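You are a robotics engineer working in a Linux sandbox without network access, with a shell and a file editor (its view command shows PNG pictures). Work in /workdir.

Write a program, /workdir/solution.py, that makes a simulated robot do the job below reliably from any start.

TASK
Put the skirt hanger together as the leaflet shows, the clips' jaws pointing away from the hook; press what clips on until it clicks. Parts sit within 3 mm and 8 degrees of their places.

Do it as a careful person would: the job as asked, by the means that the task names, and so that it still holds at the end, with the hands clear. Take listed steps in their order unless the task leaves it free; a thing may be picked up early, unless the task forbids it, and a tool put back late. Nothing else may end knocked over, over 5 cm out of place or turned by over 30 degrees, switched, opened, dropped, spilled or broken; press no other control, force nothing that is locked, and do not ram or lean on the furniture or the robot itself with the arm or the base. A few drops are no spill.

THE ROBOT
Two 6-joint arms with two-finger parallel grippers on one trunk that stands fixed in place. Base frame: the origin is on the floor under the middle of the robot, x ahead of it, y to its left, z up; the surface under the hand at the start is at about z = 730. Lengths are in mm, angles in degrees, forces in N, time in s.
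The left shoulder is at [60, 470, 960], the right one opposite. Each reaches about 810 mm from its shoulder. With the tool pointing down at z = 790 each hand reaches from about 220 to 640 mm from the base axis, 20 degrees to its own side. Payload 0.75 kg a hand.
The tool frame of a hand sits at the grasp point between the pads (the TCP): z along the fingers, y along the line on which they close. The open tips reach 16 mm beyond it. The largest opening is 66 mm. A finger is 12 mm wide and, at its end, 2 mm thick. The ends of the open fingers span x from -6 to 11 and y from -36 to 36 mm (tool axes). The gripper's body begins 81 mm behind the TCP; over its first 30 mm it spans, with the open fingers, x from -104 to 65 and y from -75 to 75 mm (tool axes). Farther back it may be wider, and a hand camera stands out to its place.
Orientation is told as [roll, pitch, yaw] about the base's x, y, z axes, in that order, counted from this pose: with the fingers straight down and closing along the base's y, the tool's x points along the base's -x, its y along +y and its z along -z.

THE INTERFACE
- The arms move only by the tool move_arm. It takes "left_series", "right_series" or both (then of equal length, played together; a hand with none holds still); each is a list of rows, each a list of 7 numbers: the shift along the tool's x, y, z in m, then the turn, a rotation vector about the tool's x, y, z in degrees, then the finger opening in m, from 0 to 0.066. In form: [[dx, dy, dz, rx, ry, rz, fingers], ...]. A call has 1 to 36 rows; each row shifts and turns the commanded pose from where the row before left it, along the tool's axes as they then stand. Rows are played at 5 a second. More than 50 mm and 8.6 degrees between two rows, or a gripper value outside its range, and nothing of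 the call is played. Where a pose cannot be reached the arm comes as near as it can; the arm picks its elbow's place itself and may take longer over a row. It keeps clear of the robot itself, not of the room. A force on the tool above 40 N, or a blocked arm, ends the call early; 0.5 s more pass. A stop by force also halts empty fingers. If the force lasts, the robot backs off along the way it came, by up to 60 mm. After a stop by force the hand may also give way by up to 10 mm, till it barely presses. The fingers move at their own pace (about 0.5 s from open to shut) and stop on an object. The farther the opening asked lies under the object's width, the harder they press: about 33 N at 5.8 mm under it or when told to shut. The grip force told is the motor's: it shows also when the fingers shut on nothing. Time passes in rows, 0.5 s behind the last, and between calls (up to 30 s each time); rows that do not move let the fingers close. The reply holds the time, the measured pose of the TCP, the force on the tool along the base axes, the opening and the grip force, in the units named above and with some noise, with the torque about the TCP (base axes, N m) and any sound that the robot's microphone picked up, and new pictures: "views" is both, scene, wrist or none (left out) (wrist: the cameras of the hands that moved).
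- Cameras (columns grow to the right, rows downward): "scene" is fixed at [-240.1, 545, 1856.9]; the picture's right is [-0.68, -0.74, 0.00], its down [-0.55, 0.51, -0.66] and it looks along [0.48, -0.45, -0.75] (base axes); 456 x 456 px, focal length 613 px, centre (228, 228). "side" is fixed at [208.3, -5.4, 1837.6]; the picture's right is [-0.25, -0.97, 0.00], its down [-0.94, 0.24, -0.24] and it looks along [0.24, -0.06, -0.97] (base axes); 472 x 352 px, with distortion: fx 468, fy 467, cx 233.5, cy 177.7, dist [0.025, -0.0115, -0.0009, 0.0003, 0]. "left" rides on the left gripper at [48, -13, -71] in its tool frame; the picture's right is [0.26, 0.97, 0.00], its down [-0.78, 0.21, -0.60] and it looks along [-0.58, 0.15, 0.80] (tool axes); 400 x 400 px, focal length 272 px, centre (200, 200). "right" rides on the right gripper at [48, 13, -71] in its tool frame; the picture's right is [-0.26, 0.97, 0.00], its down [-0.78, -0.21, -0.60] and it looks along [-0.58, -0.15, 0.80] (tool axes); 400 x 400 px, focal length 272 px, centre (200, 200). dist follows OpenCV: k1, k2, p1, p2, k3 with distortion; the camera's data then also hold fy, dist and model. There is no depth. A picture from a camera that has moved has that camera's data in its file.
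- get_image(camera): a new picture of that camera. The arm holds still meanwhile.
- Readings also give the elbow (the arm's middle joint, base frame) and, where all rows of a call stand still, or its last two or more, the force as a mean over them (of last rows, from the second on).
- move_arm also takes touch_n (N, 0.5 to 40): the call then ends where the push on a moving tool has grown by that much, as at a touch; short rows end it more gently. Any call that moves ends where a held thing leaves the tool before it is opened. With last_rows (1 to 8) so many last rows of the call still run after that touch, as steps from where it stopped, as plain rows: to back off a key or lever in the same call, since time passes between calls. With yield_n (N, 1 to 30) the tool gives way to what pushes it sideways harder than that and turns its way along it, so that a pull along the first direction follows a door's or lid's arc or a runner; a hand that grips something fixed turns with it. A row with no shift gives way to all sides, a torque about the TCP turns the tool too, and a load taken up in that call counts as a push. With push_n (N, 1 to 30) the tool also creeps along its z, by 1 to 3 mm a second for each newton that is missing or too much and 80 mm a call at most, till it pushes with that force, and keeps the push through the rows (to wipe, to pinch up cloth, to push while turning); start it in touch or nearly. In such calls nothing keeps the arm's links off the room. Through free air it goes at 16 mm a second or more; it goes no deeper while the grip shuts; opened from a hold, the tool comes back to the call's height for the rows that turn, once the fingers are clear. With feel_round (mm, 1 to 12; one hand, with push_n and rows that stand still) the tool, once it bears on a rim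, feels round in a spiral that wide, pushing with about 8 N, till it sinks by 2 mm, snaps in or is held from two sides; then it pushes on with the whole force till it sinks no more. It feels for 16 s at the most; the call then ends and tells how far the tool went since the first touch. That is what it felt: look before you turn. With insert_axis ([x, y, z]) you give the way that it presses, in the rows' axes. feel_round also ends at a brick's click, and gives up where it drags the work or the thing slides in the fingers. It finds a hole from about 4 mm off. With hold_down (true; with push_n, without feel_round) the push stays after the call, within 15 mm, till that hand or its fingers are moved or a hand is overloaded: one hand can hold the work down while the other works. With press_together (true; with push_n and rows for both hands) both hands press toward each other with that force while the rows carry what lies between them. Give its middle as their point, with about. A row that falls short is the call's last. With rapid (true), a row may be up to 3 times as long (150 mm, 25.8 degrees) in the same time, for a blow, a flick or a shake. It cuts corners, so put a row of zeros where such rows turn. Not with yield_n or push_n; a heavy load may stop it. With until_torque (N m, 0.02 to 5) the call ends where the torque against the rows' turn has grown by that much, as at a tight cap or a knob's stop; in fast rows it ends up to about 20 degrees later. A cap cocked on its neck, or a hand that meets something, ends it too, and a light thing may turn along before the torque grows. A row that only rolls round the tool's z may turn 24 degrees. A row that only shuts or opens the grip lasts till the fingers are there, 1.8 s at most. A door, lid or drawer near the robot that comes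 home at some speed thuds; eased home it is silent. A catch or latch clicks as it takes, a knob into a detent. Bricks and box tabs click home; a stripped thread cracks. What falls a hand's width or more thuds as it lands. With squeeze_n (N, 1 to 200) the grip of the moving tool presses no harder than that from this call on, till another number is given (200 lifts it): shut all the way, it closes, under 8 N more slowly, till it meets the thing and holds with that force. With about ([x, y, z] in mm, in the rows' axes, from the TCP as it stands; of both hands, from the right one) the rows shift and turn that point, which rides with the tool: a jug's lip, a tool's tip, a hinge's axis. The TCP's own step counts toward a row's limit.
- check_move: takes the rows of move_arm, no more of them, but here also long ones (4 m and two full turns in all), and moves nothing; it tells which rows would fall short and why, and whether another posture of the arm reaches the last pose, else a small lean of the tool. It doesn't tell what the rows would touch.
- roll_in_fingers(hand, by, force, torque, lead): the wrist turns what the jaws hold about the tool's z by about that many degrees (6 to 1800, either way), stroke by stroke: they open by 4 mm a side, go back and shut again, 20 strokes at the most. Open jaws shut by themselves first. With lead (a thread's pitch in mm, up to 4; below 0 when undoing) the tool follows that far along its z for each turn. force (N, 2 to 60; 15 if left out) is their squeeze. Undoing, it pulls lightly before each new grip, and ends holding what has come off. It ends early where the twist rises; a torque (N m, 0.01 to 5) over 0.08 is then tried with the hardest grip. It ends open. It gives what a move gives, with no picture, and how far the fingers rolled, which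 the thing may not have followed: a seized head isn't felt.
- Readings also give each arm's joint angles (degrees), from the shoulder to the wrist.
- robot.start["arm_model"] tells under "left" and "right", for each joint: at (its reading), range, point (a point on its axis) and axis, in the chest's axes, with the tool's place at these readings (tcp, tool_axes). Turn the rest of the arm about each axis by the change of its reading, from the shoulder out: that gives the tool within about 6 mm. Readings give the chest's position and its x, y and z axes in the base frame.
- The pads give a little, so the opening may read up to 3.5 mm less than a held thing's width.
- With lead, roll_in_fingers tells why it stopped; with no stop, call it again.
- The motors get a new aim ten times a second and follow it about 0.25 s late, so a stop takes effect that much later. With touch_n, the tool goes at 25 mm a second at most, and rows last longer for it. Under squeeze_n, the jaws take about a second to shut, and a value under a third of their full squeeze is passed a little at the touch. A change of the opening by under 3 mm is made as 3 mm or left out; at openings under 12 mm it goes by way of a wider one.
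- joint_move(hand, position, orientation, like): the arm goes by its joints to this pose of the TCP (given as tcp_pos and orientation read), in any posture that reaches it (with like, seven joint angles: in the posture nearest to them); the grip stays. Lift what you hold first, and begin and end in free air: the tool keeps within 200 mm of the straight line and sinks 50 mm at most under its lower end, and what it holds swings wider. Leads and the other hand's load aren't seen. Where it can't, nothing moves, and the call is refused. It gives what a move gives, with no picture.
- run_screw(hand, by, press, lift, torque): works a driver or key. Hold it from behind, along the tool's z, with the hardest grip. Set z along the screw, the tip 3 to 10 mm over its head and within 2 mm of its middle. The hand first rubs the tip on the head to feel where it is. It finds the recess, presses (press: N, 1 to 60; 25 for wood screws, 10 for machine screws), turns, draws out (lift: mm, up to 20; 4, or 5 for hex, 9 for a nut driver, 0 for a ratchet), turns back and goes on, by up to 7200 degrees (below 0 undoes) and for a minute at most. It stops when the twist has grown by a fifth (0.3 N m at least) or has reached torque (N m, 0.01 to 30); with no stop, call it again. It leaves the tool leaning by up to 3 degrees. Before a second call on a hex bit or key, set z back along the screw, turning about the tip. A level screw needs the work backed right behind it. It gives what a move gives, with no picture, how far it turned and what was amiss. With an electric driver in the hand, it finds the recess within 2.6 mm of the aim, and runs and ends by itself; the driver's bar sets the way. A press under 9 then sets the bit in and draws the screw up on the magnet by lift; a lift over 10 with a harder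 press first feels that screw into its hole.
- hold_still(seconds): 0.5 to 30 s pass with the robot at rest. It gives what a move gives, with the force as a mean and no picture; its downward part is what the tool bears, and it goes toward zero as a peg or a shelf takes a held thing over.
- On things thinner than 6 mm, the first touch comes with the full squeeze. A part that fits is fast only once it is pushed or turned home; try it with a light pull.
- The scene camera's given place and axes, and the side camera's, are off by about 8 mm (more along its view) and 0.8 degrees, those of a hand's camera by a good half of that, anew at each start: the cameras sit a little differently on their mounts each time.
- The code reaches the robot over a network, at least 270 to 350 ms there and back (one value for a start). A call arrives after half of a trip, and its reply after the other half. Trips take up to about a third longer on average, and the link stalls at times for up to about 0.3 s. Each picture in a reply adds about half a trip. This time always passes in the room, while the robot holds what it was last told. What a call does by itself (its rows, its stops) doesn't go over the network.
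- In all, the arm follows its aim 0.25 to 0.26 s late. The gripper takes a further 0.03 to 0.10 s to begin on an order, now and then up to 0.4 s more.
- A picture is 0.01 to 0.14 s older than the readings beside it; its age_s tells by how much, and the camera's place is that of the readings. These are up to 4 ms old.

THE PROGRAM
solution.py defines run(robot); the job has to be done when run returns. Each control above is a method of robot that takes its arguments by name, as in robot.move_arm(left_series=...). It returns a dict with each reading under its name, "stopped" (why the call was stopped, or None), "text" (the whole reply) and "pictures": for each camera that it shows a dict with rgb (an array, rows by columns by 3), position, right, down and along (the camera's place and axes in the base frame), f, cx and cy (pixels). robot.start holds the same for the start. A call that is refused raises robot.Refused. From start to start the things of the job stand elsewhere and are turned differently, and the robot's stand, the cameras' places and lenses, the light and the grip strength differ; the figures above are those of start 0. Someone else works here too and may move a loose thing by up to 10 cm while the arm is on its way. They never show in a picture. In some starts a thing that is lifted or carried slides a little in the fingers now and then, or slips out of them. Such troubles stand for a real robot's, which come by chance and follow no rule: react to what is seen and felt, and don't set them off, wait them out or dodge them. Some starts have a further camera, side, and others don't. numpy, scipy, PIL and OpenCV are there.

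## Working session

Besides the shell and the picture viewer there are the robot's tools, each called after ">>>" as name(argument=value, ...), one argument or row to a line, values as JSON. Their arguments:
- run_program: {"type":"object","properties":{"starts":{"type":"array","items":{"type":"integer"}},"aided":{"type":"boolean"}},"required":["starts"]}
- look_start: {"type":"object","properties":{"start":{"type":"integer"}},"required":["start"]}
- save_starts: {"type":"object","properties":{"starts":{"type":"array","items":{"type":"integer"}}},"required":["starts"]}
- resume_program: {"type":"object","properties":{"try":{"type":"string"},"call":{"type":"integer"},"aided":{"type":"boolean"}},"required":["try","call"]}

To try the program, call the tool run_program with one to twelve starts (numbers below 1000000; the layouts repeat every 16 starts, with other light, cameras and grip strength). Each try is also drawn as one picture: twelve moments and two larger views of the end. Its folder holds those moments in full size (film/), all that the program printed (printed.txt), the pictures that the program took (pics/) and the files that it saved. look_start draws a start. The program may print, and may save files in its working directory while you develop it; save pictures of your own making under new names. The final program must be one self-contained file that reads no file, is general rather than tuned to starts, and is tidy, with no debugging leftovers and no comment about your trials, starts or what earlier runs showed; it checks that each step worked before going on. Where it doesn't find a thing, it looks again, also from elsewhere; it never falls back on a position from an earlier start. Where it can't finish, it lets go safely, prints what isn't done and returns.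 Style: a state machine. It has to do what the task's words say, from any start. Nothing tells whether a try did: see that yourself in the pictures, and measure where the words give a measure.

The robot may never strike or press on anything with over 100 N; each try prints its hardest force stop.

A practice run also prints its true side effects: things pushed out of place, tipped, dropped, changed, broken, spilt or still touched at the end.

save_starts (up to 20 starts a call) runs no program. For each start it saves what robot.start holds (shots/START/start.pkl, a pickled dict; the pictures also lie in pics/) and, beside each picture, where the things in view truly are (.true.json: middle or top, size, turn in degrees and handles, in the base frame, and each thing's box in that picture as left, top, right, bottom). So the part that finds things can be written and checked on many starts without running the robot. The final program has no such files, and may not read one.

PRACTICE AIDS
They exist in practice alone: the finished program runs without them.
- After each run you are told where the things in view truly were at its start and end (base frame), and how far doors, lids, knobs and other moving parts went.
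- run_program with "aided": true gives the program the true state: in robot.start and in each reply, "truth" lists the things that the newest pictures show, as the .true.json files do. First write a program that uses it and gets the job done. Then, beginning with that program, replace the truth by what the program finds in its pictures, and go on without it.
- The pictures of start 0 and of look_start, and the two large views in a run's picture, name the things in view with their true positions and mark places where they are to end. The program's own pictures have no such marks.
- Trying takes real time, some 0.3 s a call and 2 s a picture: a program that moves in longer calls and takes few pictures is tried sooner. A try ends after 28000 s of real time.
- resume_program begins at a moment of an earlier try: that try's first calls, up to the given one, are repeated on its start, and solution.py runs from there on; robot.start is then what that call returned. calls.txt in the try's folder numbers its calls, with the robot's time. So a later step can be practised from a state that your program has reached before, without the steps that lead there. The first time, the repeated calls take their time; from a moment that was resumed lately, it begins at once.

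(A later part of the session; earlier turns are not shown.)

```bash
cd /workdir && cat src/e_arm.py
```

```text
# ---------------------------------------------------------------------------- arms

JOINTS = [0, 1, 3, 4, 5, 6]
OPEN = 66.0
CLEAR = TABLE + 75  # the empty hand travels at this height
LOW = TABLE + 38  # what it carries stays above this height
TRUNK_FRONT = 188.0
HAND_HULL = np.array([(65, 0, -90), (12, 77, -90), (12, -77, -90), (-14, 77, -90), (-14, -77, -90), (-104, 20, -105),
                      (-104, -20, -105), (0, 45, 0), (0, -45, 0)])
TIP = np.array([3.8, 0.0, 15.7])


def pinch(point, yaw, lean=0.0):
    """The tool's pose that brings the middle of the fingers' ends to a point."""
    return pose(point, hand(yaw, lean)) @ pose(-TIP)


def drawn_back(tool, height):
    """The tool's pose so much higher, reached between the planes of its pads."""
    way = UP - tool[:3, 1] * tool[2, 1]
    return pose(way * height / way[2]) @ tool


def euler(angles):
    return rot((0, 0, angles[2])) @ rot((0, angles[1], 0)) @ rot((angles[0], 0, 0)) @ HAND_DOWN


def euler_of(R):
    R = R @ HAND_DOWN
    return np.degrees([np.arctan2(R[2, 1], R[2, 2]), -np.arcsin(R[2, 0]), np.arctan2(R[1, 0], R[0, 0])])


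class Chain:
    """An arm's kinematics as its motors read it."""

    def __init__(self, model, chest):
        self.at, self.limits = np.array(model["at"])[JOINTS], np.array(model["range"])[JOINTS]
        self.points = act(chest, np.array(model["point"])[JOINTS])
        self.axes = unit(np.array(model["axis"])[JOINTS]) @ chest[:3, :3].T
        u, _, v = np.linalg.svd(np.array(model["tool_axes"]).T)
        self.tool = chest @ pose(model["tcp"], u @ v)

    def forward(self, q, jacobian=False):
        """The tool's pose, and how it shifts (mm) and turns (degrees) per degree of each joint."""
        R, t, points, axes = np.eye(3), np.zeros(3), [], []
        for point, axis, angle in zip(self.points, self.axes, q - self.at):
            points.append(R @ point + t)
            axes.append(R @ axis)
            turn = rot(axes[-1] * angle)
            R, t = turn @ R, turn @ (t - points[-1]) + points[-1]
        T = pose(t, R) @ self.tool
        if not jacobian:
            return T
        return T, np.vstack([np.radians(np.cross(axes, T[:3, 3] - points)).T, np.transpose(axes)])

    def inverse(self, goal, q):
        """Joint angles near q that give the goal, or None."""
        scale = np.array([1, 1, 1, 3.5, 3.5, 3.5])
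        for _ in range(25):
            T, J = self.forward(q, True)
            miss = np.r_[goal[:3, 3] - T[:3, 3], rotvec(goal[:3, :3] @ T[:3, :3].T)] * scale
            if np.linalg.norm(miss) < 0.02:
                return q
            J = J * scale[:, None]
            step = np.linalg.solve(J.T @ J + 0.003 * np.eye(6), J.T @ miss)
            q = q + step * min(1, 25 / np.abs(step).max())
        return None

    def solve(self, goal):
        """Joint angles for the goal with the elbow up and the wrist unflipped, or None."""
        wrist = act(goal, (0, 0, -200)) - self.points[1]
        distance, across = np.linalg.norm(wrist), np.linalg.norm(wrist[:2])
        if not 230 < distance < 592:
            return None
        bend = np.degrees(np.arccos(distance / 606))
        slope = np.degrees(np.arctan2(wrist[2], across))
        bearing = np.degrees(np.arctan2(wrist[1], wrist[0]))
        q = np.array([bearing * self.axes[0, 2], 78.7 - slope - bend, 11.3 + 2 * bend, 0, 90 + slope - bend, 0])
        rest = rotvec(self.forward(q)[:3, :3].T @ goal[:3, :3])[2]
        q[5] = rest * np.sign(self.axes[5] @ self.tool[:3, 2])
        q = self.inverse(goal, q)
        if q is not None:
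            q[5] = wrap(q[5])
        return q

    def margin(self, q):
        """Degrees to the nearest joint limit, to a straight elbow or to a straight wrist."""
        return min((q - self.limits[:, 0]).min(), (self.limits[:, 1] - q).min(), q[2] - 33, q[4] - 8)


class Setback(Exception):
    """A move was stopped, or is out of reach."""


class Arm:
    """An arm that is commanded in true poses: it makes up for its readings' errors and for its joints' friction."""
    SLACK = np.array([0.27, 0.12, 0.22, 0.12, 0.1, 0.3])  # degrees of friction in an unloaded joint
    SAG = np.array([(0, 0, 0, 0, 0, 0), (0, 3.1, -0.9, 0, -1.6, 0), (0, 0, 1.8, 0, -1.3, 0), (0, 0, 0, 3, 0, 0),
                    (0, 0, 0, 0, 1.4, 0), (0, 0, 0, 0, 0, 0)])  # degrees per metre of the tool's levers
    GRAIN = np.array([0.04, 0.06, 0.08, 0.2, 0.2, 0.2])
    STIFFNESS = np.array([0.75, 4.0, 3.4, 0.18, 0.65, 0.18])  # N m per degree

    def __init__(self, robot, name):
        self.robot, self.name, start = robot, name, robot.start
        self.side = 1 if name == "left" else -1
        self.chain = Chain(start["arm_model"][name], pose(start["chest position"], np.array(start["chest axes"]).T))
        self.error = np.zeros(13)
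        self.drawn_mount = pose((48, -12.7 * self.side, -71.1),
                                rot((-31.18, -24.0, 72.42) if name == "left" else (-25.7, -33.39, 100.81)))
        self.mount, self.mount_fits = self.drawn_mount, []
        self.white = table_white(start["pictures"][name]["rgb"])
        self.opening, self.hang, self.heard = OPEN, None, ""
        self.berth, self.wall, self.leaflet = 380.0 * self.side, -np.inf, (np.inf, 0.0)
        self.more_sag, self.more_slack = np.zeros(6), np.zeros(6)
        self.read(start)
        self.command, self.commanded = self.q, self.measured

    def read(self, reply):
        self.reply = reply
        self.measured = pose(reply[self.name + "_tcp_pos"], euler(reply[self.name + "_orientation"]))
        q = np.array(reply[self.name + "_joint angles"])[JOINTS]
        exact = self.chain.inverse(self.measured, q)
        self.q = q if exact is None else exact
        self.width = reply[self.name + "_grip_width"]
        self.force = np.array(reply[self.name + "_ft_force"])
        self.heard += str(reply.get("heard", ""))

    def true_pose(self, q, error=None):
        error = self.error if error is None else error
        return pose(error[6:9]) @ self.chain.forward(q + error[:6])

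    def camera_pose(self, q, error=None):
        error = self.error if error is None else error
        slide = unit(self.mount[:3, 3] - TIP) * error[12]
        return self.true_pose(q, error) @ pose(slide, rot(error[9:12])) @ self.mount

    @property
    def tool(self):
        return self.true_pose(self.q)

    @property
    def laden(self):
        return self.hang is not None

    def collides(self, tool):
        """Tells whether the hand would meet the table, the wall on the right or the leaning leaflet."""
        x, y, z = act(tool, HAND_HULL).T
        return (z[:-2].min() < TABLE + 27 or y.min() < self.wall
                or ((x - 0.47 * (z - TABLE) > self.leaflet[0]) & (y > self.leaflet[1])).any())

    def joints(self, goal, near=None, margin=1.5):
        """The readings at which the tool truly has the goal pose, or None if it is out of reach."""
        if self.collides(goal):
            return None
        goal = pose(-self.error[6:9]) @ goal
        q = self.chain.solve(goal) if near is None else self.chain.inverse(goal, near + self.error[:6])
        if q is None or self.chain.margin(q - self.error[:6]) < margin:
            return None
        q = q - self.error[:6]
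        x, _, z = act(self.chain.forward(q), HAND_HULL).T
        return None if ((z < 930) & (x < TRUNK_FRONT)).any() else q

    def line(self, begin, goal, step=35.0, level=False):
        """Joint angles along a straight line, one set a row, or None. If level, what is held does not tilt on the way."""
        end = self.joints(goal)
        if end is None:
            return None
        origin = self.true_pose(begin)
        turn = np.abs(end - begin)[[0, 3, 4, 5]].sum()
        count = int(max(np.linalg.norm((goal - origin)[:3, 3]) / step, turn / 7.5)) + 1
        parts = np.arange(1, count + 1) / count
        axes = [self.true_pose(begin + f * (end - begin))[:3, :3] for f in parts]
        if level:
            swing = sum(yaw_of(b @ a.T) for a, b in zip([origin[:3, :3]] + axes, axes))
            swing += wrap(yaw_of(goal @ inv(origin)) - swing)
            rest = rotvec(origin[:3, :3].T @ rot(-UP * swing) @ goal[:3, :3])
            axes = [rot(UP * swing * f) @ origin[:3, :3] @ rot(rest * f) for f in parts]
        line = [begin]
        for f, R in zip(parts, axes):
            near = line[-1] if level else begin + f * (end - begin)
            q = self.joints(pose(origin[:3, 3] + f * (goal - origin)[:3, 3], R), near, 0)
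            strays = q is None or np.abs(q - near).max() > 20
            if strays and level:
                return None
            line.append(near if strays else q)
        return line[1:]

    def levers(self, q):
        """Each joint's lever, in metres, for a weight at the tool."""
        return -np.degrees(self.chain.forward(q, True)[1][2]) / 1000

    def aim(self, q, sense):
        """The command that brings the joints to q in a sense. Sag and friction both grow with the load."""
        sag = self.SAG @ self.levers(q)
        return q - sag - self.more_sag + sense * (self.SLACK + 0.5 * np.abs(sag) + self.more_slack)

    def aims(self, path):
        """The commands that make the joints follow a path despite their friction, and each joint's last sense."""
        aims, q, aim, sense = [], self.q, self.command, np.zeros(6)
        for goal in path:
            moves = np.abs(goal - q) > self.GRAIN
            sense = np.where(moves, np.sign(goal - q), sense)
            aim = np.where(sense == 0, aim, self.aim(goal, sense))
            q = np.where(moves, goal, q)
            aims.append(aim)
        return aims, sense

    def play(self, aims, rest=1, look=False, **options):
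        """Send joint commands as rows, and then rest rows that stand still."""
        commands = [self.command]
        for aim in aims:
            q = commands[-1]
            step = untwist(inv(self.chain.forward(q)) @ self.chain.forward(aim))
            parts = int(max(np.linalg.norm(step[:3]) / 45, np.linalg.norm(step[3:]) / 8)) + 1
            commands += [q + (aim - q) * (k + 1) / parts for k in range(parts)]
        commands = commands[1:] + commands[-1:] * rest
        while commands:
            batch, commands = commands[:36], commands[36:]
            self.send(batch, **options, **({"views": "wrist"} if look and not commands else {}))

    def send(self, commands, **options):
        """One call. The robot rounds each row, so the next one makes up for that."""
        rows, T = [], self.commanded
        for q in commands:
            step = untwist(inv(T) @ self.chain.forward(q))
            shift, turn = step[:3].round(1), step[3:].round(2)
            rows.append([*(shift / 1000).tolist(), *turn.tolist(), self.opening / 1000])
            T = T @ pose(shift, rot(turn))
        self.read(self.robot.move_arm(**{self.name + "_series": rows}, **options))
        self.command, self.commanded = commands[-1], T
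        if self.reply["stopped"] or any("out of reach" in key for key in self.reply):
            self.resume()
            raise Setback

    def resume(self):
        """Command the arm to where it is, so that its command is known."""
        aim = self.aim(self.q, 0)
        T = self.chain.forward(aim)
        position, angles = T[:3, 3].round(1), euler_of(T[:3, :3]).round(1)
        self.read(self.robot.joint_move(hand=self.name, position=position.tolist(), orientation=angles.tolist(),
                                        like=np.insert(aim, 2, 0).tolist()))
        self.command, self.commanded = aim, pose(position, euler(angles))

    def go(self, *goals, step=35.0, free=True, **options):
        """Go through the goals. In free air, what the joints fall short by tells how they sag and rub."""
        path = [self.q]
        for goal in goals:
            line = self.line(path[-1], goal, step, self.laden)
            if line is None:
                raise Setback
            path += line
        aims, sense = self.aims(path[1:])
        self.play(aims, **options)
        if free:
            miss = np.clip(self.q - path[-1], -1, 1) * np.abs(sense)
            self.more_sag = 0.9 * self.more_sag + 0.5 * miss
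            self.more_slack = 0.7 * self.more_slack - 0.2 * sense * miss

    def is_at(self, goal, within):
        return np.linalg.norm((self.tool - goal)[:3, 3] * (1, 1, 0.8)) < within

    def settle(self, goal, within):
        """Go to a goal in free air, and again while the hand has come to rest too far off it."""
        for _ in range(3):
            self.go(goal, step=8)
            if self.is_at(goal, within):
                break

    def descend(self, goal, height):
        """Come down to the goal from so high above it."""
        for _ in range(3):
            self.settle(drawn_back(goal, height), 1.5)
            self.go(goal, step=6, free=False)
            if self.is_at(goal, 2):
                break
        if self.tool[2, 3] > goal[2, 3] + 3:
            raise Setback

    def lift(self, height, **options):
        goal = (raised if self.laden else drawn_back)(self.tool, height)
        for _ in range(2):
            self.go(goal, step=6, **options)
            if self.tool[2, 3] > goal[2, 3] - 3:
                break

    def bear_down(self, force):
        """Press straight down by so many newtons more, or less."""
        push, steps = self.levers(self.q) * force / self.STIFFNESS, int(abs(force) / 3) + 1
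        self.play([self.command + push * (k + 1) / steps for k in range(steps)], 2)

    def grip(self, opening, **options):
        self.opening = float(np.clip(opening, 0, OPEN))
        self.play([], rest=3, **options)

    def travel(self, goal, **options):
        """Go to the goal by a way that stays above everything on the table."""
        if goal is None:
            raise Setback
        here, level = self.tool, LOW + self.hang if self.laden else CLEAR
        stops = [raised(T, level - T[2, 3]) for T in (here, goal) if T[2, 3] < level - 2]
        self.go(*(stops if apart(here, goal) > 15 else []), goal, **options)

    def park(self):
        """Make way for the other arm."""
        goal = pose((300, 380 * self.side, 930), hand(-20 * self.side))
        if self.laden:
            goal = pose((380, self.berth, LOW + self.hang + 3), self.tool[:3, :3])
        if apart(self.tool, goal) > 25:
            self.travel(goal)

    def over(self, point, yaw, height, lean=0.0):
        """A pose in reach that points the fingers at a place from some way off, as upright as may be."""
        across = unit(np.cross(point - self.chain.points[1], UP))
        for tilt in (0, 10, 20, 30, -10, 40):
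            R = rot(across * tilt) @ hand(yaw, lean)
            T = pose(point - R[:, 2] * height, R)
            if self.joints(T) is not None and self.joints(raised(T, max(0, CLEAR - T[2, 3]))) is not None:
                return T
        return None

    def bearing(self, point):
        """The yaw at which the hand is not twisted when it is over a point."""
        return np.degrees(np.arctan2(*(point - self.chain.points[1])[1::-1]))

    def look(self):
        self.play([], look=True)

    def picture(self):
        if self.name not in self.reply.get("pictures", {}):
            self.look()
        return self.reply["pictures"][self.name]

    def view(self):
        """What the hand's camera sees now."""
        view = View(self.picture(), self.camera_pose(self.q), self.white)
        view.mask_fingers(self.tool, self.width)
        return view

    def find_mount(self):
        """Find how the camera sits on the hand, from the open fingers in its picture."""
        view, fingers = View(self.picture(), np.eye(4), self.white), finger_shape(self.width)

        def fit_from(shift):
            return view.fit(fingers, pose(shift) @ inv(self.drawn_mount), (3.2, 3.2, 6, 0.35, 0.35, 0.35), np.eye(4))

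        fit = max((fit_from(UP * z) for z in (0, -12, 12)), key=lambda f: f.share)
        for _ in range(2):
            fit = max(fit_from((fit.pose @ self.drawn_mount)[:3, 3]), fit, key=lambda f: f.share)
        if fit.share > 0.75:
            self.mount_fits.append(untwist(fit.pose @ self.drawn_mount))
            self.mount = self.drawn_mount @ inv(twist(np.median(self.mount_fits, axis=0)))
```

```bash
cd /workdir && cat src/f_bench.py
```

```text
# ---------------------------------------------------------------------------- the bench

Sighting = namedtuple("Sighting", "arm q frame weight lay")
Touch = namedtuple("Touch", "arm q height lay")


class Bench:
    """Both arms and the frame. Sightings of the frame tell where it lies and how far the arms' readings are off."""
    ERROR_SPREAD = np.array([1, 1.5, 1.5, 2.5, 2.5, 2, 6, 6, 4, 0.3, 0.3, 0.3, 2.5])

    def __init__(self, robot):
        self.robot = robot
        self.arms = self.left, self.right = Arm(robot, "left"), Arm(robot, "right")
        self.lays, self.sightings, self.touches = [], [], []
        self.random = np.random.default_rng(1)
        self.frame, self.hanger, self.drags = None, frame_shape(), 0

    def search_frame(self, arm, attempt):
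        """A rough pose of the frame from pictures taken high above the table, or None."""
        x, y = ((340, -130), (420, -60), (300, -220), (440, -200))[attempt % 4]
        place, views = np.array([x, y if arm is self.right else y + 170, 1020.0]), []
        for turn, lean in ((0, -20), (-15, 12), (40, -5)):
            goal = arm.over(place, -arm.side * (15 + turn), 0, lean)
            if goal is not None:
                arm.travel(goal, look=True)
                arm.find_mount()
                views.append(arm.view())
        score, guess = Plan(views).spot(SHAPES["frame"], WOOD, TABLE, 7.7)[0]
        log("search", score, guess[:2, 3], yaw_of(guess))
        return guess if score > 0.35 else None

    def sight_frame(self, arm, sigma, others=()):
        """Fit the frame in the arm's picture, and add that to the calibration."""
        view = arm.view()
        fit = view.fit(self.hanger, self.frame, sigma, pose(act(arm.tool, (0, 0, -40))), others)
        log("sight", arm.name, fit.seen, fit.share, untwist(inv(self.frame) @ fit.pose))
        if fit.share < 0.6 or fit.seen < 60:
            return False
        spread = np.linalg.inv(fit.information + 1e-4 * np.eye(6)) + np.diag([0.4] * 3 + [0.2] * 3) ** 2
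        self.sightings.append(Sighting(arm, arm.q, inv(view.camera) @ fit.pose,
                                       np.linalg.cholesky(np.linalg.inv(spread)).T, len(self.lays) - 1))
        self.adjust()
        self.frame = self.lay(-1)
        return True

    def adjust(self):
        """The arms' errors and the frame's places that agree best with all sightings and touches."""
        def sighting_miss(s, error, lay):
            pivot = pose(act(s.arm.true_pose(s.q), (0, 0, -40)))
            seen = s.arm.camera_pose(s.q, error) @ s.frame
            return s.weight @ untwist(inv(pivot) @ seen @ inv(flat(lay[0], lay[1], TABLE, lay[2])) @ pivot)

        def touch_miss(t, error, lay):
            return (act(t.arm.true_pose(t.q, error), TIP)[2:] - t.height) / 0.2

        n = len(self.ERROR_SPREAD)
        x = np.r_[self.left.error, self.right.error, np.ravel(self.lays)]
        prior = np.r_[np.tile(self.ERROR_SPREAD ** -2, 2), np.zeros(len(x) - 2 * n)]
        records = [(s, sighting_miss) for s in self.sightings] + [(t, touch_miss) for t in self.touches]
        for sweep in range(3):
            H, g = np.diag(prior + 1e-6), prior * x
            for record, miss in records:
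                used = np.r_[np.arange(n) + n * self.arms.index(record.arm), np.arange(3) + 2 * n + 3 * record.lay]
                r, *nudged = (miss(record, v[:n], v[n:]) for v in x[used] + 0.01 * np.eye(n + 4, n + 3, -1))
                J = (nudged - r).T / 0.01
                trust = 1 / max(1, np.linalg.norm(r) / 4) if sweep else 1
                H[np.ix_(used, used)] += trust * J.T @ J
                g[used] += trust * J.T @ r
            x = x - np.linalg.solve(H, g)
        self.left.error, self.right.error, self.lays = x[:n], x[n:2 * n], list(x[2 * n:].reshape(-1, 3))

    def lay(self, index):
        return flat(*self.lays[index][:2], TABLE, self.lays[index][2])

    def viewpoint(self, arm, heights):
        """A pose that shows much of the frame, in a posture unlike those that have seen it before."""
        known = [s.q for s in self.sightings if s.arm is arm] + [arm.q]
        best, merit = None, 0
        for _ in range(40):
            point = act(self.frame, (self.random.choice((-120, 120)), self.random.choice((70, 70, -50)), 8))
            T = arm.over(point, arm.bearing(point) + self.random.uniform(-150, 150), self.random.uniform(*heights),
                         self.random.uniform(-12, 22))
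            if T is None or T[0, 3] > 520:
                continue
            view = View(arm.picture(), T @ arm.mount, arm.white)
            view.mask_fingers(T, OPEN)
            shown = view.visible(SHAPES["frame"], self.frame, ())[3].sum()
            novelty = min(np.linalg.norm((arm.joints(T) - q) * (1, 1, 1, 1, 1, 0.3)) for q in known)
            if min(shown, 350) * novelty > merit:
                best, merit = T, min(shown, 350) * novelty
        return best

    def calibrate(self, arm, count):
        """Look at the frame from several sides. Tells whether it was where it was thought to be."""
        seen = 0
        for attempt in range(count + 3):
            known = sum(s.arm is arm for s in self.sightings)
            goal = self.viewpoint(arm, (170, 220) if known < 2 else (70, 150))
            if goal is not None:
                arm.travel(goal, look=True)
                fresh = not any(s.lay == len(self.lays) - 1 for s in self.sightings)
                scale = 1 if known < 2 or fresh else 0.4
                seen += self.sight_frame(arm, np.array([7, 7, 6, 2, 2, 2.5]) * scale)
            if seen == count:
                return True
        return False

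    def locate(self, arm, count):
        """Search for the frame and take so many sightings of it. Tells whether it was found."""
        self.other(arm).park()
        for attempt in range(6):
            guess = self.search_frame(arm, attempt)
            if guess is not None:
                self.frame = guess
                self.lays.append(np.array([guess[0, 3], guess[1, 3], yaw_of(guess)]))
                if self.calibrate(arm, count):
                    return True
        return False

    def tie(self, arm, lay):
        """If the arm finds the frame where it saw it before, the other arm's sightings since are of the same place."""
        self.other(arm).park()
        self.frame = self.lay(lay)
        arm.travel(self.viewpoint(arm, (100, 150)), look=True)
        if not self.see_frame(arm, (3, 3, 3, 0.7, 0.7, 1)) or apart(self.frame, self.lay(lay)) > 3:
            return False
        self.sightings = [s._replace(lay=len(self.lays) - 1) if s.lay == lay else s for s in self.sightings]
        self.adjust()
        self.frame = self.lay(-1)
        return True

    def sound(self, arm, point):
        """Touch the bare table with the shut fingers, and add that to the calibration."""
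        goal = pinch(point, arm.bearing(point))
        if arm.joints(raised(goal, 60)) is None or arm.joints(raised(goal, -6)) is None:
            return
        arm.opening = 0
        arm.travel(raised(goal, 12))
        arm.go(raised(goal, -6), step=2, free=False)
        miss = act(arm.tool, TIP)[2] - TABLE
        log("sound", arm.name, point, miss, arm.force)
        if abs(miss) < 4:
            self.touches.append(Touch(arm, arm.q, TABLE, 0))
        arm.go(raised(goal, 40), free=False)
        arm.opening = OPEN
        self.adjust()

    def map_from(self, arm, goals):
        self.other(arm).park()
        views = []
        for goal in goals:
            if goal is not None:
                arm.travel(goal, look=True)
                views.append(arm.view())
        return Plan(views)

    def survey(self, arm, middle):
        """A map of a third of the table."""
        spots = ((290, -70), (290, 70), (430, -80), (430, 50), (530, -20))
        return self.map_from(arm, [arm.over(np.array([x, middle + y, TABLE]), 0, 230) for x, y in spots])

    def look_around(self, arm, point):
        """A map of the table around a point."""
        yaws = arm.bearing(point) + np.array([-75, 0, 75])
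        return self.map_from(arm, [arm.over(point + rot(UP * yaw) @ (10, 0, 0), yaw, 190) for yaw in yaws])

    def frame_way(self, goal, lane):
        """Poses that take the frame to the goal; it is turned in the middle of the lane between the trays."""
        (x, y), yaw = self.frame[:2, 3], yaw_of(self.frame)
        end = np.array([*goal[:2, 3], yaw + wrap(yaw_of(goal) - yaw)])
        corners = [np.array([x, y, yaw]), end]
        if abs(end[2] - yaw) > 8:
            corners[1:1] = np.array([(x, lane, yaw), (end[0], lane, yaw), (end[0], lane, end[2])])
        way = corners[:1]
        for a, b in zip(corners, corners[1:]):
            count = int(np.abs((b - a) / (25, 25, 8)).max() + 0.8)
            way += [a + (b - a) * (k + 1) / count for k in range(count)]
        return [flat(x, y, TABLE, yaw) for x, y, yaw in way]

    def frame_hold(self, way):
        """The arm and the grasp that take the frame farthest along a way, the wood's width there, and how far."""
        spots = [(k * LEG_X, y, 90, 17.6) for k in (-1, 1) for y in (-54, 6, 56)]
        spots += [(x, RAIL_Y, 0, 25) for x in (-105, -55, 55, 105)]
        best, merit = None, 0
        free = [arm for arm in self.arms if not arm.laden]
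        for arm, (x, y, yaw, width), turn, lean in product(free, spots, (0, 180), (0, 20, -20)):
            grasp = pinch((x, y, 1.5 + 0.08 * abs(lean)), yaw + turn, lean)
            q = arm.joints(way[0] @ grasp)
            if q is None or act(way[0], (x, y, 0))[0] > 500 or arm.joints(raised(way[0] @ grasp, 60)) is None:
                continue
            reached, margin = 0, 20
            while reached < len(way) and q is not None and arm.chain.margin(q) > 4:
                reached, margin = reached + 1, min(margin, arm.chain.margin(q))
                q = arm.joints(way[reached % len(way)] @ grasp, q)
            worth = reached - 1 + 0.03 * margin - 0.02 * abs(lean) + 0.5 * self.drags * self.random.random()
            if reached > 1 and worth > merit:
                best, merit = (arm, grasp, width, reached), worth
        return best

    def see_frame(self, arm, sigma, pivot=None, others=(), shape=None):
        """Bring the frame's pose up to date from the arm's picture. Tells whether it was seen."""
        fit = arm.view().fit(shape or self.hanger, levelled(self.frame, TABLE), sigma, pivot, others)
        log("see frame", arm.name, fit.seen, fit.share, untwist(inv(self.frame) @ fit.pose))
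        if fit.share > (0.45 if apart(fit.pose, self.frame) < 4 else 0.58) and fit.seen > 40:
            self.frame = fit.pose
            return True
        return False

    def frame_is_gone(self, arm, others=()):
        """Bring the frame's pose up to date if the arm's picture should show it. Tells whether it is not there."""
        pivot = pose(act(arm.tool, (30, 0, 40)))
        return (arm.view().visible(self.hanger, self.frame, others)[3].sum() > 55
                and not any(self.see_frame(arm, (s, s, 0.3, 0.15, 0.15, s / 2.5), pivot, others) for s in (4, 9)))

    def drag_frame(self, way):
        """Take the frame along a way as far as one grasp allows. Tells whether it was seen afterwards."""
        hold = self.frame_hold(way)
        if hold is None:
            return False
        arm, grasp, width, reached = hold
        self.drags += 1
        log("drag", arm.name, P(grasp), reached, len(way))
        self.other(arm).park()
        arm.opening = OPEN
        arm.travel(raised(self.frame @ grasp, 50), look=True)
        if not self.see_frame(arm, (3, 3, 2, 0.5, 0.5, 1), pose(act(self.frame @ grasp, TIP))):
            return False
        arm.opening = width + 20
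        arm.descend(self.frame @ grasp, 14)
        arm.grip(0)
        held = inv(arm.tool) @ self.frame
        log("gripped", arm.width, P(held))
        if abs(arm.width - width) < 4:
            rise = self.frame[2, 3] - TABLE
            arm.go(*(raised(T, rise) @ inv(held) for T in way[1:reached]), step=15)
        log("dragged", arm.width, arm.force)
        self.frame = levelled(arm.tool @ held, TABLE)
        arm.grip(width + 20)
        arm.lift(25)
        arm.opening = OPEN
        arm.go(raised(arm.tool, 45), look=True)
        seen = self.see_frame(arm, (4, 4, 2, 0.5, 0.5, 3), pose(act(self.frame @ grasp, TIP)))
        self.frame = levelled(self.frame, TABLE)
        return seen

    def other(self, arm):
        return self.right if arm is self.left else self.left
```

```bash
cd /workdir && cat src/g_work.py
```

```text
# ---------------------------------------------------------------------------- the parts and their ways

# stuff, lying, top: what a part looks like, at what height it is laid out, and how tall it is.
# period: the turn after which it is the same again.
# point, yaw, width: where and how turned the fingers' ends take it for its seat, and how wide it is there.
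# play: how far from that point it may be taken just to be moved.
# ahead: how far the hand moves toward its camera's side to look straight down on what has to fit.
# aside, high: how far sideways, and how high over the table, the part is held to see the seat past it.
# rim, on: how high above its seat the part is when it just touches what it goes onto, and at most when it has gone on.
# middle, span: its holes or the ends of its slot lie at middle - span and middle + span.
# clicks: whether it clips on.
Kind = namedtuple("Kind", "stuff lying top period point yaw width play ahead aside high rim on middle span clicks")
KINDS = {
    "bar": Kind(STEEL, TRAY + 8, 5.4, 180, (0, 0, -1.5), 0, 11.8, (25, 0), 106, 18, 38, 13.1, 3.8, 0, (135, 0), False),
    "strip": Kind(BROWN, TRAY + 8, 8.8, 180, (0, 0, 2.5), 90, 18, (0, 25), -28, 22, 33, 7.4, 3.8, 0, (0, 60), True),
    "clip": Kind(PINK, TRAY, 17.5, 360, (0, 0.9, 4), 0, 47, (0, 11), -20, 0, 32, 10.5, 5, 10.5, (12, 0), True),
    "hook": Kind(DARK, TRAY + 8, 7, 360, (0, -43, 2), 90, 54, (0, 0), -28, 0, 33, 13.4, 6, -43, (16, 0), False),
    "plate": Kind(BROWN, TRAY, 8.6, 180, (0, 0, 2.5), 0, 23.8, (18, 0), -20, 28, 34, 5.2, 3.3, 0, (16, 0), True),
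    "marker": Kind(YELLOW, TRAY, 16.8, 180, (0, 0, 7), 90, 25.7, (0, 0), -22, 0, 37, 11.8, 6, 0, (0, 10), True),
    "cap": Kind(DARK, TRAY, 14, 30, (0, 0, 4), 0, 21.7, (0, 0), -25, 0, 32, 7.8, 4.7, 0, (0, 0), True)}

# The leaflet's steps: each part and its seat on the frame.
STEPS = ([("bar", flat(0, y, 7.6)) for y in BAR_YS]
         + [("strip", flat(k * LEG_X, BAR_YS[1], 13)) for k in (1, -1)]
         + [("clip", flat(k * CLIP_X, y - 10.5, 2.5)) for y in BAR_YS for k in (-1, 1)]
         + [("hook", flat(0, RAIL_Y + 43, 7.8)), ("plate", flat(0, RAIL_Y, 16)), ("marker", flat(0, 114, 4.2))]
         + [("cap", flat(k * LEG_X, RAIL_Y, 7.8)) for k in (-1, 1)])

# Where a part is laid down to be taken anew: the long ones on the frame, where both hands reach, the others beside it.
STAGES = {"bar": flat(0, -54, 7.6), "strip": flat(-111, BAR_YS[1], 13)}
ASIDE = flat(85, 148, 0, 90)

# An arm takes a part at the source with a grasp and brings it to a target on the frame, which is its seat if final.
Move = namedtuple("Move", "cost arm source grasp width target final")


def hanger_shape(count):
    """The frame after so many steps. Until the plate holds it, the hook droops and is no guide to the frame's place."""
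    shape, droop = frame_shape(), pose((0, -32, 0), rot((-7, 0, 0))) @ pose((0, 32, 0))
    for k, (name, seat) in enumerate(STEPS[:count], 1):
        fast = name != "hook" or k < count
        shape.add(SHAPES[name], seat if fast else seat @ droop, fast)
    return shape


class Work(Bench):
    """What is known of the parts, how the next one can be moved, and how it is seen."""

    def __init__(self, robot):
        super().__init__(robot)
        self.done = 0
        self.loose = {name: [] for name in KINDS}
        self.move = self.held = self.appears = self.taken = None
        self.rim, self.fumbles, self.layings = np.zeros((0, 3)), 0, 0

    @property
    def name(self):
        return STEPS[self.done][0]

    @property
    def seat(self):
        return STEPS[self.done][1]

    @property
    def stage(self):
        return STAGES.get(self.name, ASIDE)

    @property
    def kind(self):
        return KINDS[self.name]

    @property
    def shape(self):
        return SHAPES[self.name]

    @property
    def arm(self):
        return self.move.arm

    @property
    def target(self):
        return self.frame @ self.move.target

    @property
    def placed(self):
        return [(name, self.frame @ seat) for name, seat in STEPS[:self.done]]

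    @property
    def lying(self):
        return [(name, T) for name, poses in self.loose.items() for T in poses]

    def nearest(self, part):
        return min(self.arms, key=lambda arm: np.linalg.norm(part[:3, 3] - arm.chain.points[1]))

    # ------------------------------------------------------------------------ choosing moves

    def reaches(self, arm, start, goal):
        """Tells whether the arm can carry a part from one pose of its tool to another."""
        begin, end = (raised(T, LOW + 20 - T[2, 3]) for T in (start, goal))
        return (arm.joints(goal, margin=3) is not None and arm.joints(begin) is not None
                and arm.line(arm.joints(begin), end, level=True) is not None)

    def lookout(self, arm, tool, aside=0.0):
        """The tool's pose shifted so that the camera looks straight down on the part's place, as far as it reaches."""
        along = unit(tool[:3, 0] * (1, 1, 0))
        ahead = self.kind.ahead - 36 * (tool[:3, 2] @ along)
        goals = (pose(along * shift + np.cross(along, UP) * aside * arm.side) @ tool for shift in (ahead, 0.6 * ahead))
        return next((T for T in goals if arm.joints(raised(T, CLEAR - T[2, 3]), margin=4) is not None
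                     and arm.joints(T, margin=4) is not None), tool)

    def room(self, tool, width):
        """How far the fingers may stand off a part on each side before they meet something."""
        near = [act(inv(tool) @ T, SHAPES[name].points) for name, T in self.lying if 8 < apart(T, tool) < 160]
        x, y, z = np.vstack([*near, act(inv(tool), self.rim), act(inv(tool) @ self.frame, self.hanger.points)]).T
        up = TIP[2] - z
        beside = (up > -1) & (x > -3 - 0.36 * up) & (x < 11 + 0.2 * up)
        return (np.abs(y) - 2.1 - 0.44 * up)[beside].min(initial=99) - width / 2

    def cramp(self, tool, width):
        """The cost of a grasp for want of room. After vain tries, chance has a say so that another one is taken."""
        vain = self.fumbles + max(0, self.layings - 2)
        return 4 * max(0, 5 - self.room(tool, width)) + 12 * vain * self.random.random()

    def easiest(self, moves):
        return next((m for m in sorted(moves, key=lambda m: m.cost)
                     if self.reaches(m.arm, m.source @ m.grasp, self.frame @ m.target @ m.grasp)), None)

    def level_move(self, arm, source, target, final):
        """The easiest way for an arm to take the upright part from a pose to a place on the frame, or None."""
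        kind, moves = self.kind, []
        spins = [flat(0, 0, 0, spin) for spin in range(0, 360, kind.period)]

        def strains(poses, base, grasp):
            qs = [(T, arm.joints(base @ T @ grasp)) for T in poses]
            return [(T, 2 * max(0, 12 - arm.chain.margin(q)) + 0.02 * abs(q[5])) for T, q in qs if q is not None]

        def poor_view(tool):
            return 0.4 * max(0, abs(kind.ahead) - 20 - apart(self.lookout(arm, raised(tool, 25)), tool))

        for turn, lean in product((0, 180)[:1 + (len(spins) < 3)], (0, 8, -8, 16, -16, 24, -24, 32)):
            grasp = pinch(kind.point, kind.yaw + turn, lean)
            starts = [(T, cost + self.cramp(T @ grasp, kind.width))
                      for T, cost in strains([source @ spin for spin in spins], np.eye(4), grasp)]
            goals = [(T, cost + poor_view(self.frame @ T @ grasp))
                     for T, cost in strains([target @ spin for spin in spins], self.frame, grasp)]
            moves += [Move(abs(lean) + a + b, arm, start, grasp, kind.width, goal, final)
                      for (start, a), (goal, b) in product(starts, goals)]
        return self.easiest(moves)

    def route(self, source):
        """The first move on the upright part's easiest way to its seat, or None."""
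        stage, moves = self.frame @ self.stage, []
        for arm in self.arms:
            moves.append(self.level_move(arm, source, self.seat, True))
            if self.name in STAGES and apart(source, stage) > 30:
                first = self.level_move(arm, source, self.stage, False)
                second = first and self.level_move(self.other(arm), stage, self.seat, True)
                moves.append(second and first._replace(cost=12 + 0.2 * first.cost + second.cost))
        return min(filter(None, moves), key=lambda m: m.cost, default=None)

    def holds(self, part):
        """Grasps of the part however it lies, each with the width between the pads and a cost."""
        size, play = self.shape.size, np.array([*self.kind.play, 0])
        middle = np.array([*self.kind.point[:2], size[2] / 2])
        up = part[2, :3]
        for axis, sense, shift, depth in product(np.eye(3), (1, -1), (0, 1, -1), (0.75, 0.1, -0.25)):
            if size @ axis > 56 or abs(up @ axis) > 0.55 or shift and not np.cross(play, axis).any():
                continue
            down = unit(axis * (up @ axis) - up)
            half = (size / 2 / np.maximum(np.abs(down), 0.01)).min()
            axes = np.c_[np.cross(sense * axis, down), sense * axis, down]
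            for lean in (0, 20, -20, 38, -38) if half * (1 + depth) > 5 else ():
                tips = middle + shift * play + down * (depth * half - 0.06 * abs(lean))
                grasp = pose(tips, axes @ rot((0, lean, 0))) @ pose(-TIP)
                yield grasp, size @ axis, self.cramp(part @ grasp, size @ axis) + 8 * (abs(shift) + 0.75 - depth)

    def rests(self, part):
        """Poses at the stage from which the part falls upright, or onto a face nearer to that, each with a cost."""
        size = self.shape.size
        for up in np.vstack([np.eye(3), -np.eye(3)]):
            turn, tall = righting(part, up), size @ np.abs(up)
            angle = np.linalg.norm(turn) if part[2, :3] @ up > -0.7 else np.inf
            wide = size @ np.abs(np.cross(up, unit(turn) @ part[:3, :3]))
            for short in (0, min(angle, np.degrees(np.arctan2(wide, tall)) - 18)) if angle < 180 else ():
                heading = yaw_of(pose(R=rot(turn)) @ part)
                R = rot(unit(turn) * (angle - max(0, short))) @ part[:3, :3]
                for spin in range(0, 360, 180 if size.max() > 100 else 45):
                    T = pose(R=rot(UP * (spin - heading)) @ R) @ pose(-self.shape.centre)
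                    yield self.stage @ raised(T, -self.shape.heights(T)[0]), (1 - up[2]) * (40 + tall) + 0.3 * short

    def asides(self, arm, source, grasp, width, cost, rests):
        """The moves that bring the part with a grasp to one of the rests."""
        tilts = [(target, price, 180 - tilt_of(target @ grasp)) for target, price in rests]
        cost += 0.01 * (180 - tilt_of(source @ grasp)) ** 2
        return [Move(cost + price + 0.01 * tilt ** 2, arm, source, grasp, width, target, False)
                for target, price, tilt in tilts if tilt < 48]

    def rescue(self, part):
        """The easiest way to lay aside a part that lies askew, has tumbled or is hemmed in, or None."""
        if self.kind.period < 90:
            part = part @ flat(0, 0, 0, np.degrees(np.arctan2(-part[2, 0], part[2, 1])))
        rests = list(self.rests(part))
        return self.easiest(move for grasp, width, cost in self.holds(part) for arm in self.arms
                            if arm.joints(part @ grasp, margin=4) is not None
                            for move in self.asides(arm, part, grasp, width, cost, rests))

    # ------------------------------------------------------------------------ seeing the part

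    def fit_lying(self, view, guess, others=(), attempts=80):
        """Fit the part near a guess: level if that will do, else tilted, else tumbled. It may lie either way round."""
        shape, random = self.shape, self.random
        centre, length = pose(shape.centre), shape.size[:2].max()
        along = np.eye(3)[shape.size[:2].argmax()]
        turns = {"clip": (0, 180), "marker": (0, 90), "cap": range(0, 180, 30)}.get(self.name, (0,))
        level = pose(act(guess, shape.centre), rot(righting(guess, UP)) @ guess[:3, :3])

        def merit(fit):
            return fit.share - 0.1 * ramp(tilt_of(fit.pose), 3, 6)

        best = max((view.fit(shape, guess @ centre @ flat(0, 0, 0, turn) @ inv(centre), (5, 5, 3, 0.7, 0.7, 4),
                             pose(act(guess, self.kind.point)), others) for turn in turns[:2]), key=merit)
        seen = best.seen
        for attempt in range(attempts):
            if merit(best) > (0.86 if attempt < 16 else 0.72):
                break
            tilts = np.where(along, 15, min(20, 1200 / length)) * (1, 1, 0) * (attempt >= 16)
            roll = random.uniform(-180, 180) if attempt >= 32 and (length < 100 or attempt % 4 == 0) else 0
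            R = rot(UP * random.choice(turns)) @ rot(random.normal(size=3) * tilts) @ rot(along * roll)
            middle = level @ pose(random.normal(size=3) * (3 + along * length / 18), R)
            sight = unit(view.camera[:3, 3] - middle[:3, 3])
            rise = TABLE + random.uniform(0, 13) - shape.heights(middle @ inv(centre))[0]
            middle = pose(sight * rise / sight[2]) @ middle
            fit = view.fit(shape, middle @ inv(centre), (6, 6, 5, *(0.7 + tilts / 2 + 5 * UP)), middle, others)
            if merit(fit) > merit(best) + 0.03 and fit.seen > 0.6 * seen and -6 < shape.heights(fit.pose)[0] - TABLE < 28:
                best = fit
        spin = yaw_of(inv(guess) @ best.pose) if self.name == "cap" else 0
        return best._replace(pose=best.pose @ flat(0, 0, 0, -spin))

    def flatten(self, view, part, others):
        """The part's pose if it lies flat and upright, or None."""
        if tilt_of(part) > min(5, 630 / self.shape.size.max()):
            return None
        floor = min(TABLE, TRAY, self.kind.lying, self.frame[2, 3] + self.stage[2, 3], key=lambda z: abs(z - part[2, 3]))
        return view.fit(self.shape, levelled(part, 0.35 * floor + 0.65 * part[2, 3]), (2, 2, 0.1, 0.1, 0.1, 1),
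                        pose(act(view.camera, (0, 0, 90))), others).pose

    def find_rim(self, view, part):
        """Take note of a tray's rim near the part: it is where the green ends."""
        xs, ys = (part[k, 3] + np.arange(-70, 71, 2) for k in (0, 1))
        cells = np.dstack([*np.meshgrid(xs, ys), np.full((71, 71), TRAY_RIM)])
        points = act(inv(view.camera), cells)
        uv = view.pixels(points)
        shown = view.shows(points) & (view.sample(view.covered([act(part, self.shape.corners)], 3), uv) == 0)
        green = (shown & (view.sample(view.looks_like(GREEN), uv) > 0.5)).astype(np.uint8)
        tray = np.zeros_like(green)
        if green.sum() > 60:
            cv2.fillConvexPoly(tray, cv2.convexHull(cv2.findNonZero(green)), 1)
        outside = (shown & (tray == 0)).astype(np.uint8)
        self.rim = cells[cv2.dilate(outside, np.ones((5, 5), np.uint8)) & tray > 0]

    def miss(self, part):
        """How far beside and how far above their seats the holes of the part are."""
        holes = np.outer((-1, 1), (*self.kind.span, 0)) + (0, self.kind.middle, 0)
        seen = act(inv(self.frame @ self.seat) @ part, holes)
        off = min((seen[::k] - holes for k in (1, -1)[:1 + (self.kind.period < 360)]), key=np.linalg.norm)
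        return np.abs(off[:, :2]).max(), off[:, 2].max()

    def fit_held(self, guess, slack=1.0):
        arm = self.arm
        return arm.view().fit(self.shape, arm.tool @ guess, np.array((1.5, 0.5, 1.5, 0.4, 1.5, 0.5)) * slack,
                              arm.tool @ pose(TIP))

    def holding(self):
        return self.arm.width > self.move.width - 5

    def see_held(self):
        """Take note of how far the part has slid since it was taken. Tells whether it was seen."""
        fit = self.fit_held(self.appears)
        if fit.share < 0.7:
            fit = max(fit, self.fit_held(self.appears, 4), key=lambda f: f.share)
        if fit.share < 0.45:
            log("UNSEEN", fit.share)
            return False
        self.appears = inv(self.arm.tool) @ fit.pose
        sight = pose(TIP - 3 * UP, rot((0, -27, 0)))
        slide = untwist(inv(sight) @ self.appears @ inv(self.taken[1]) @ sight)
        log("held", fit.share, fit.seen, slide, self.arm.width)
        slide *= np.abs(slide) > (0.7, 0.7, 2, 1.5, 0.8, 1)
        self.held = sight @ twist(slide) @ inv(sight) @ self.taken[0]
        return True

    def over_target(self, height, offset=np.eye(4)):
        """The tool's pose that has the held part so high over its target."""
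        return raised(self.target @ offset, height) @ inv(self.held)

    def hover(self):
        """How high over its target the held part is clear of the hanger."""
        return self.kind.high - self.shape.heights(self.move.target)[0]

    def standing(self):
        """The held part's pose in its target's frame, taken at the fingers."""
        point = pose((*self.kind.point[:2], 0))
        return untwist(inv(self.target @ point) @ self.arm.tool @ self.held @ point)

    def clicked(self):
        return any(sound in arm.heard for arm in self.arms for sound in ("snap", "click"))
```

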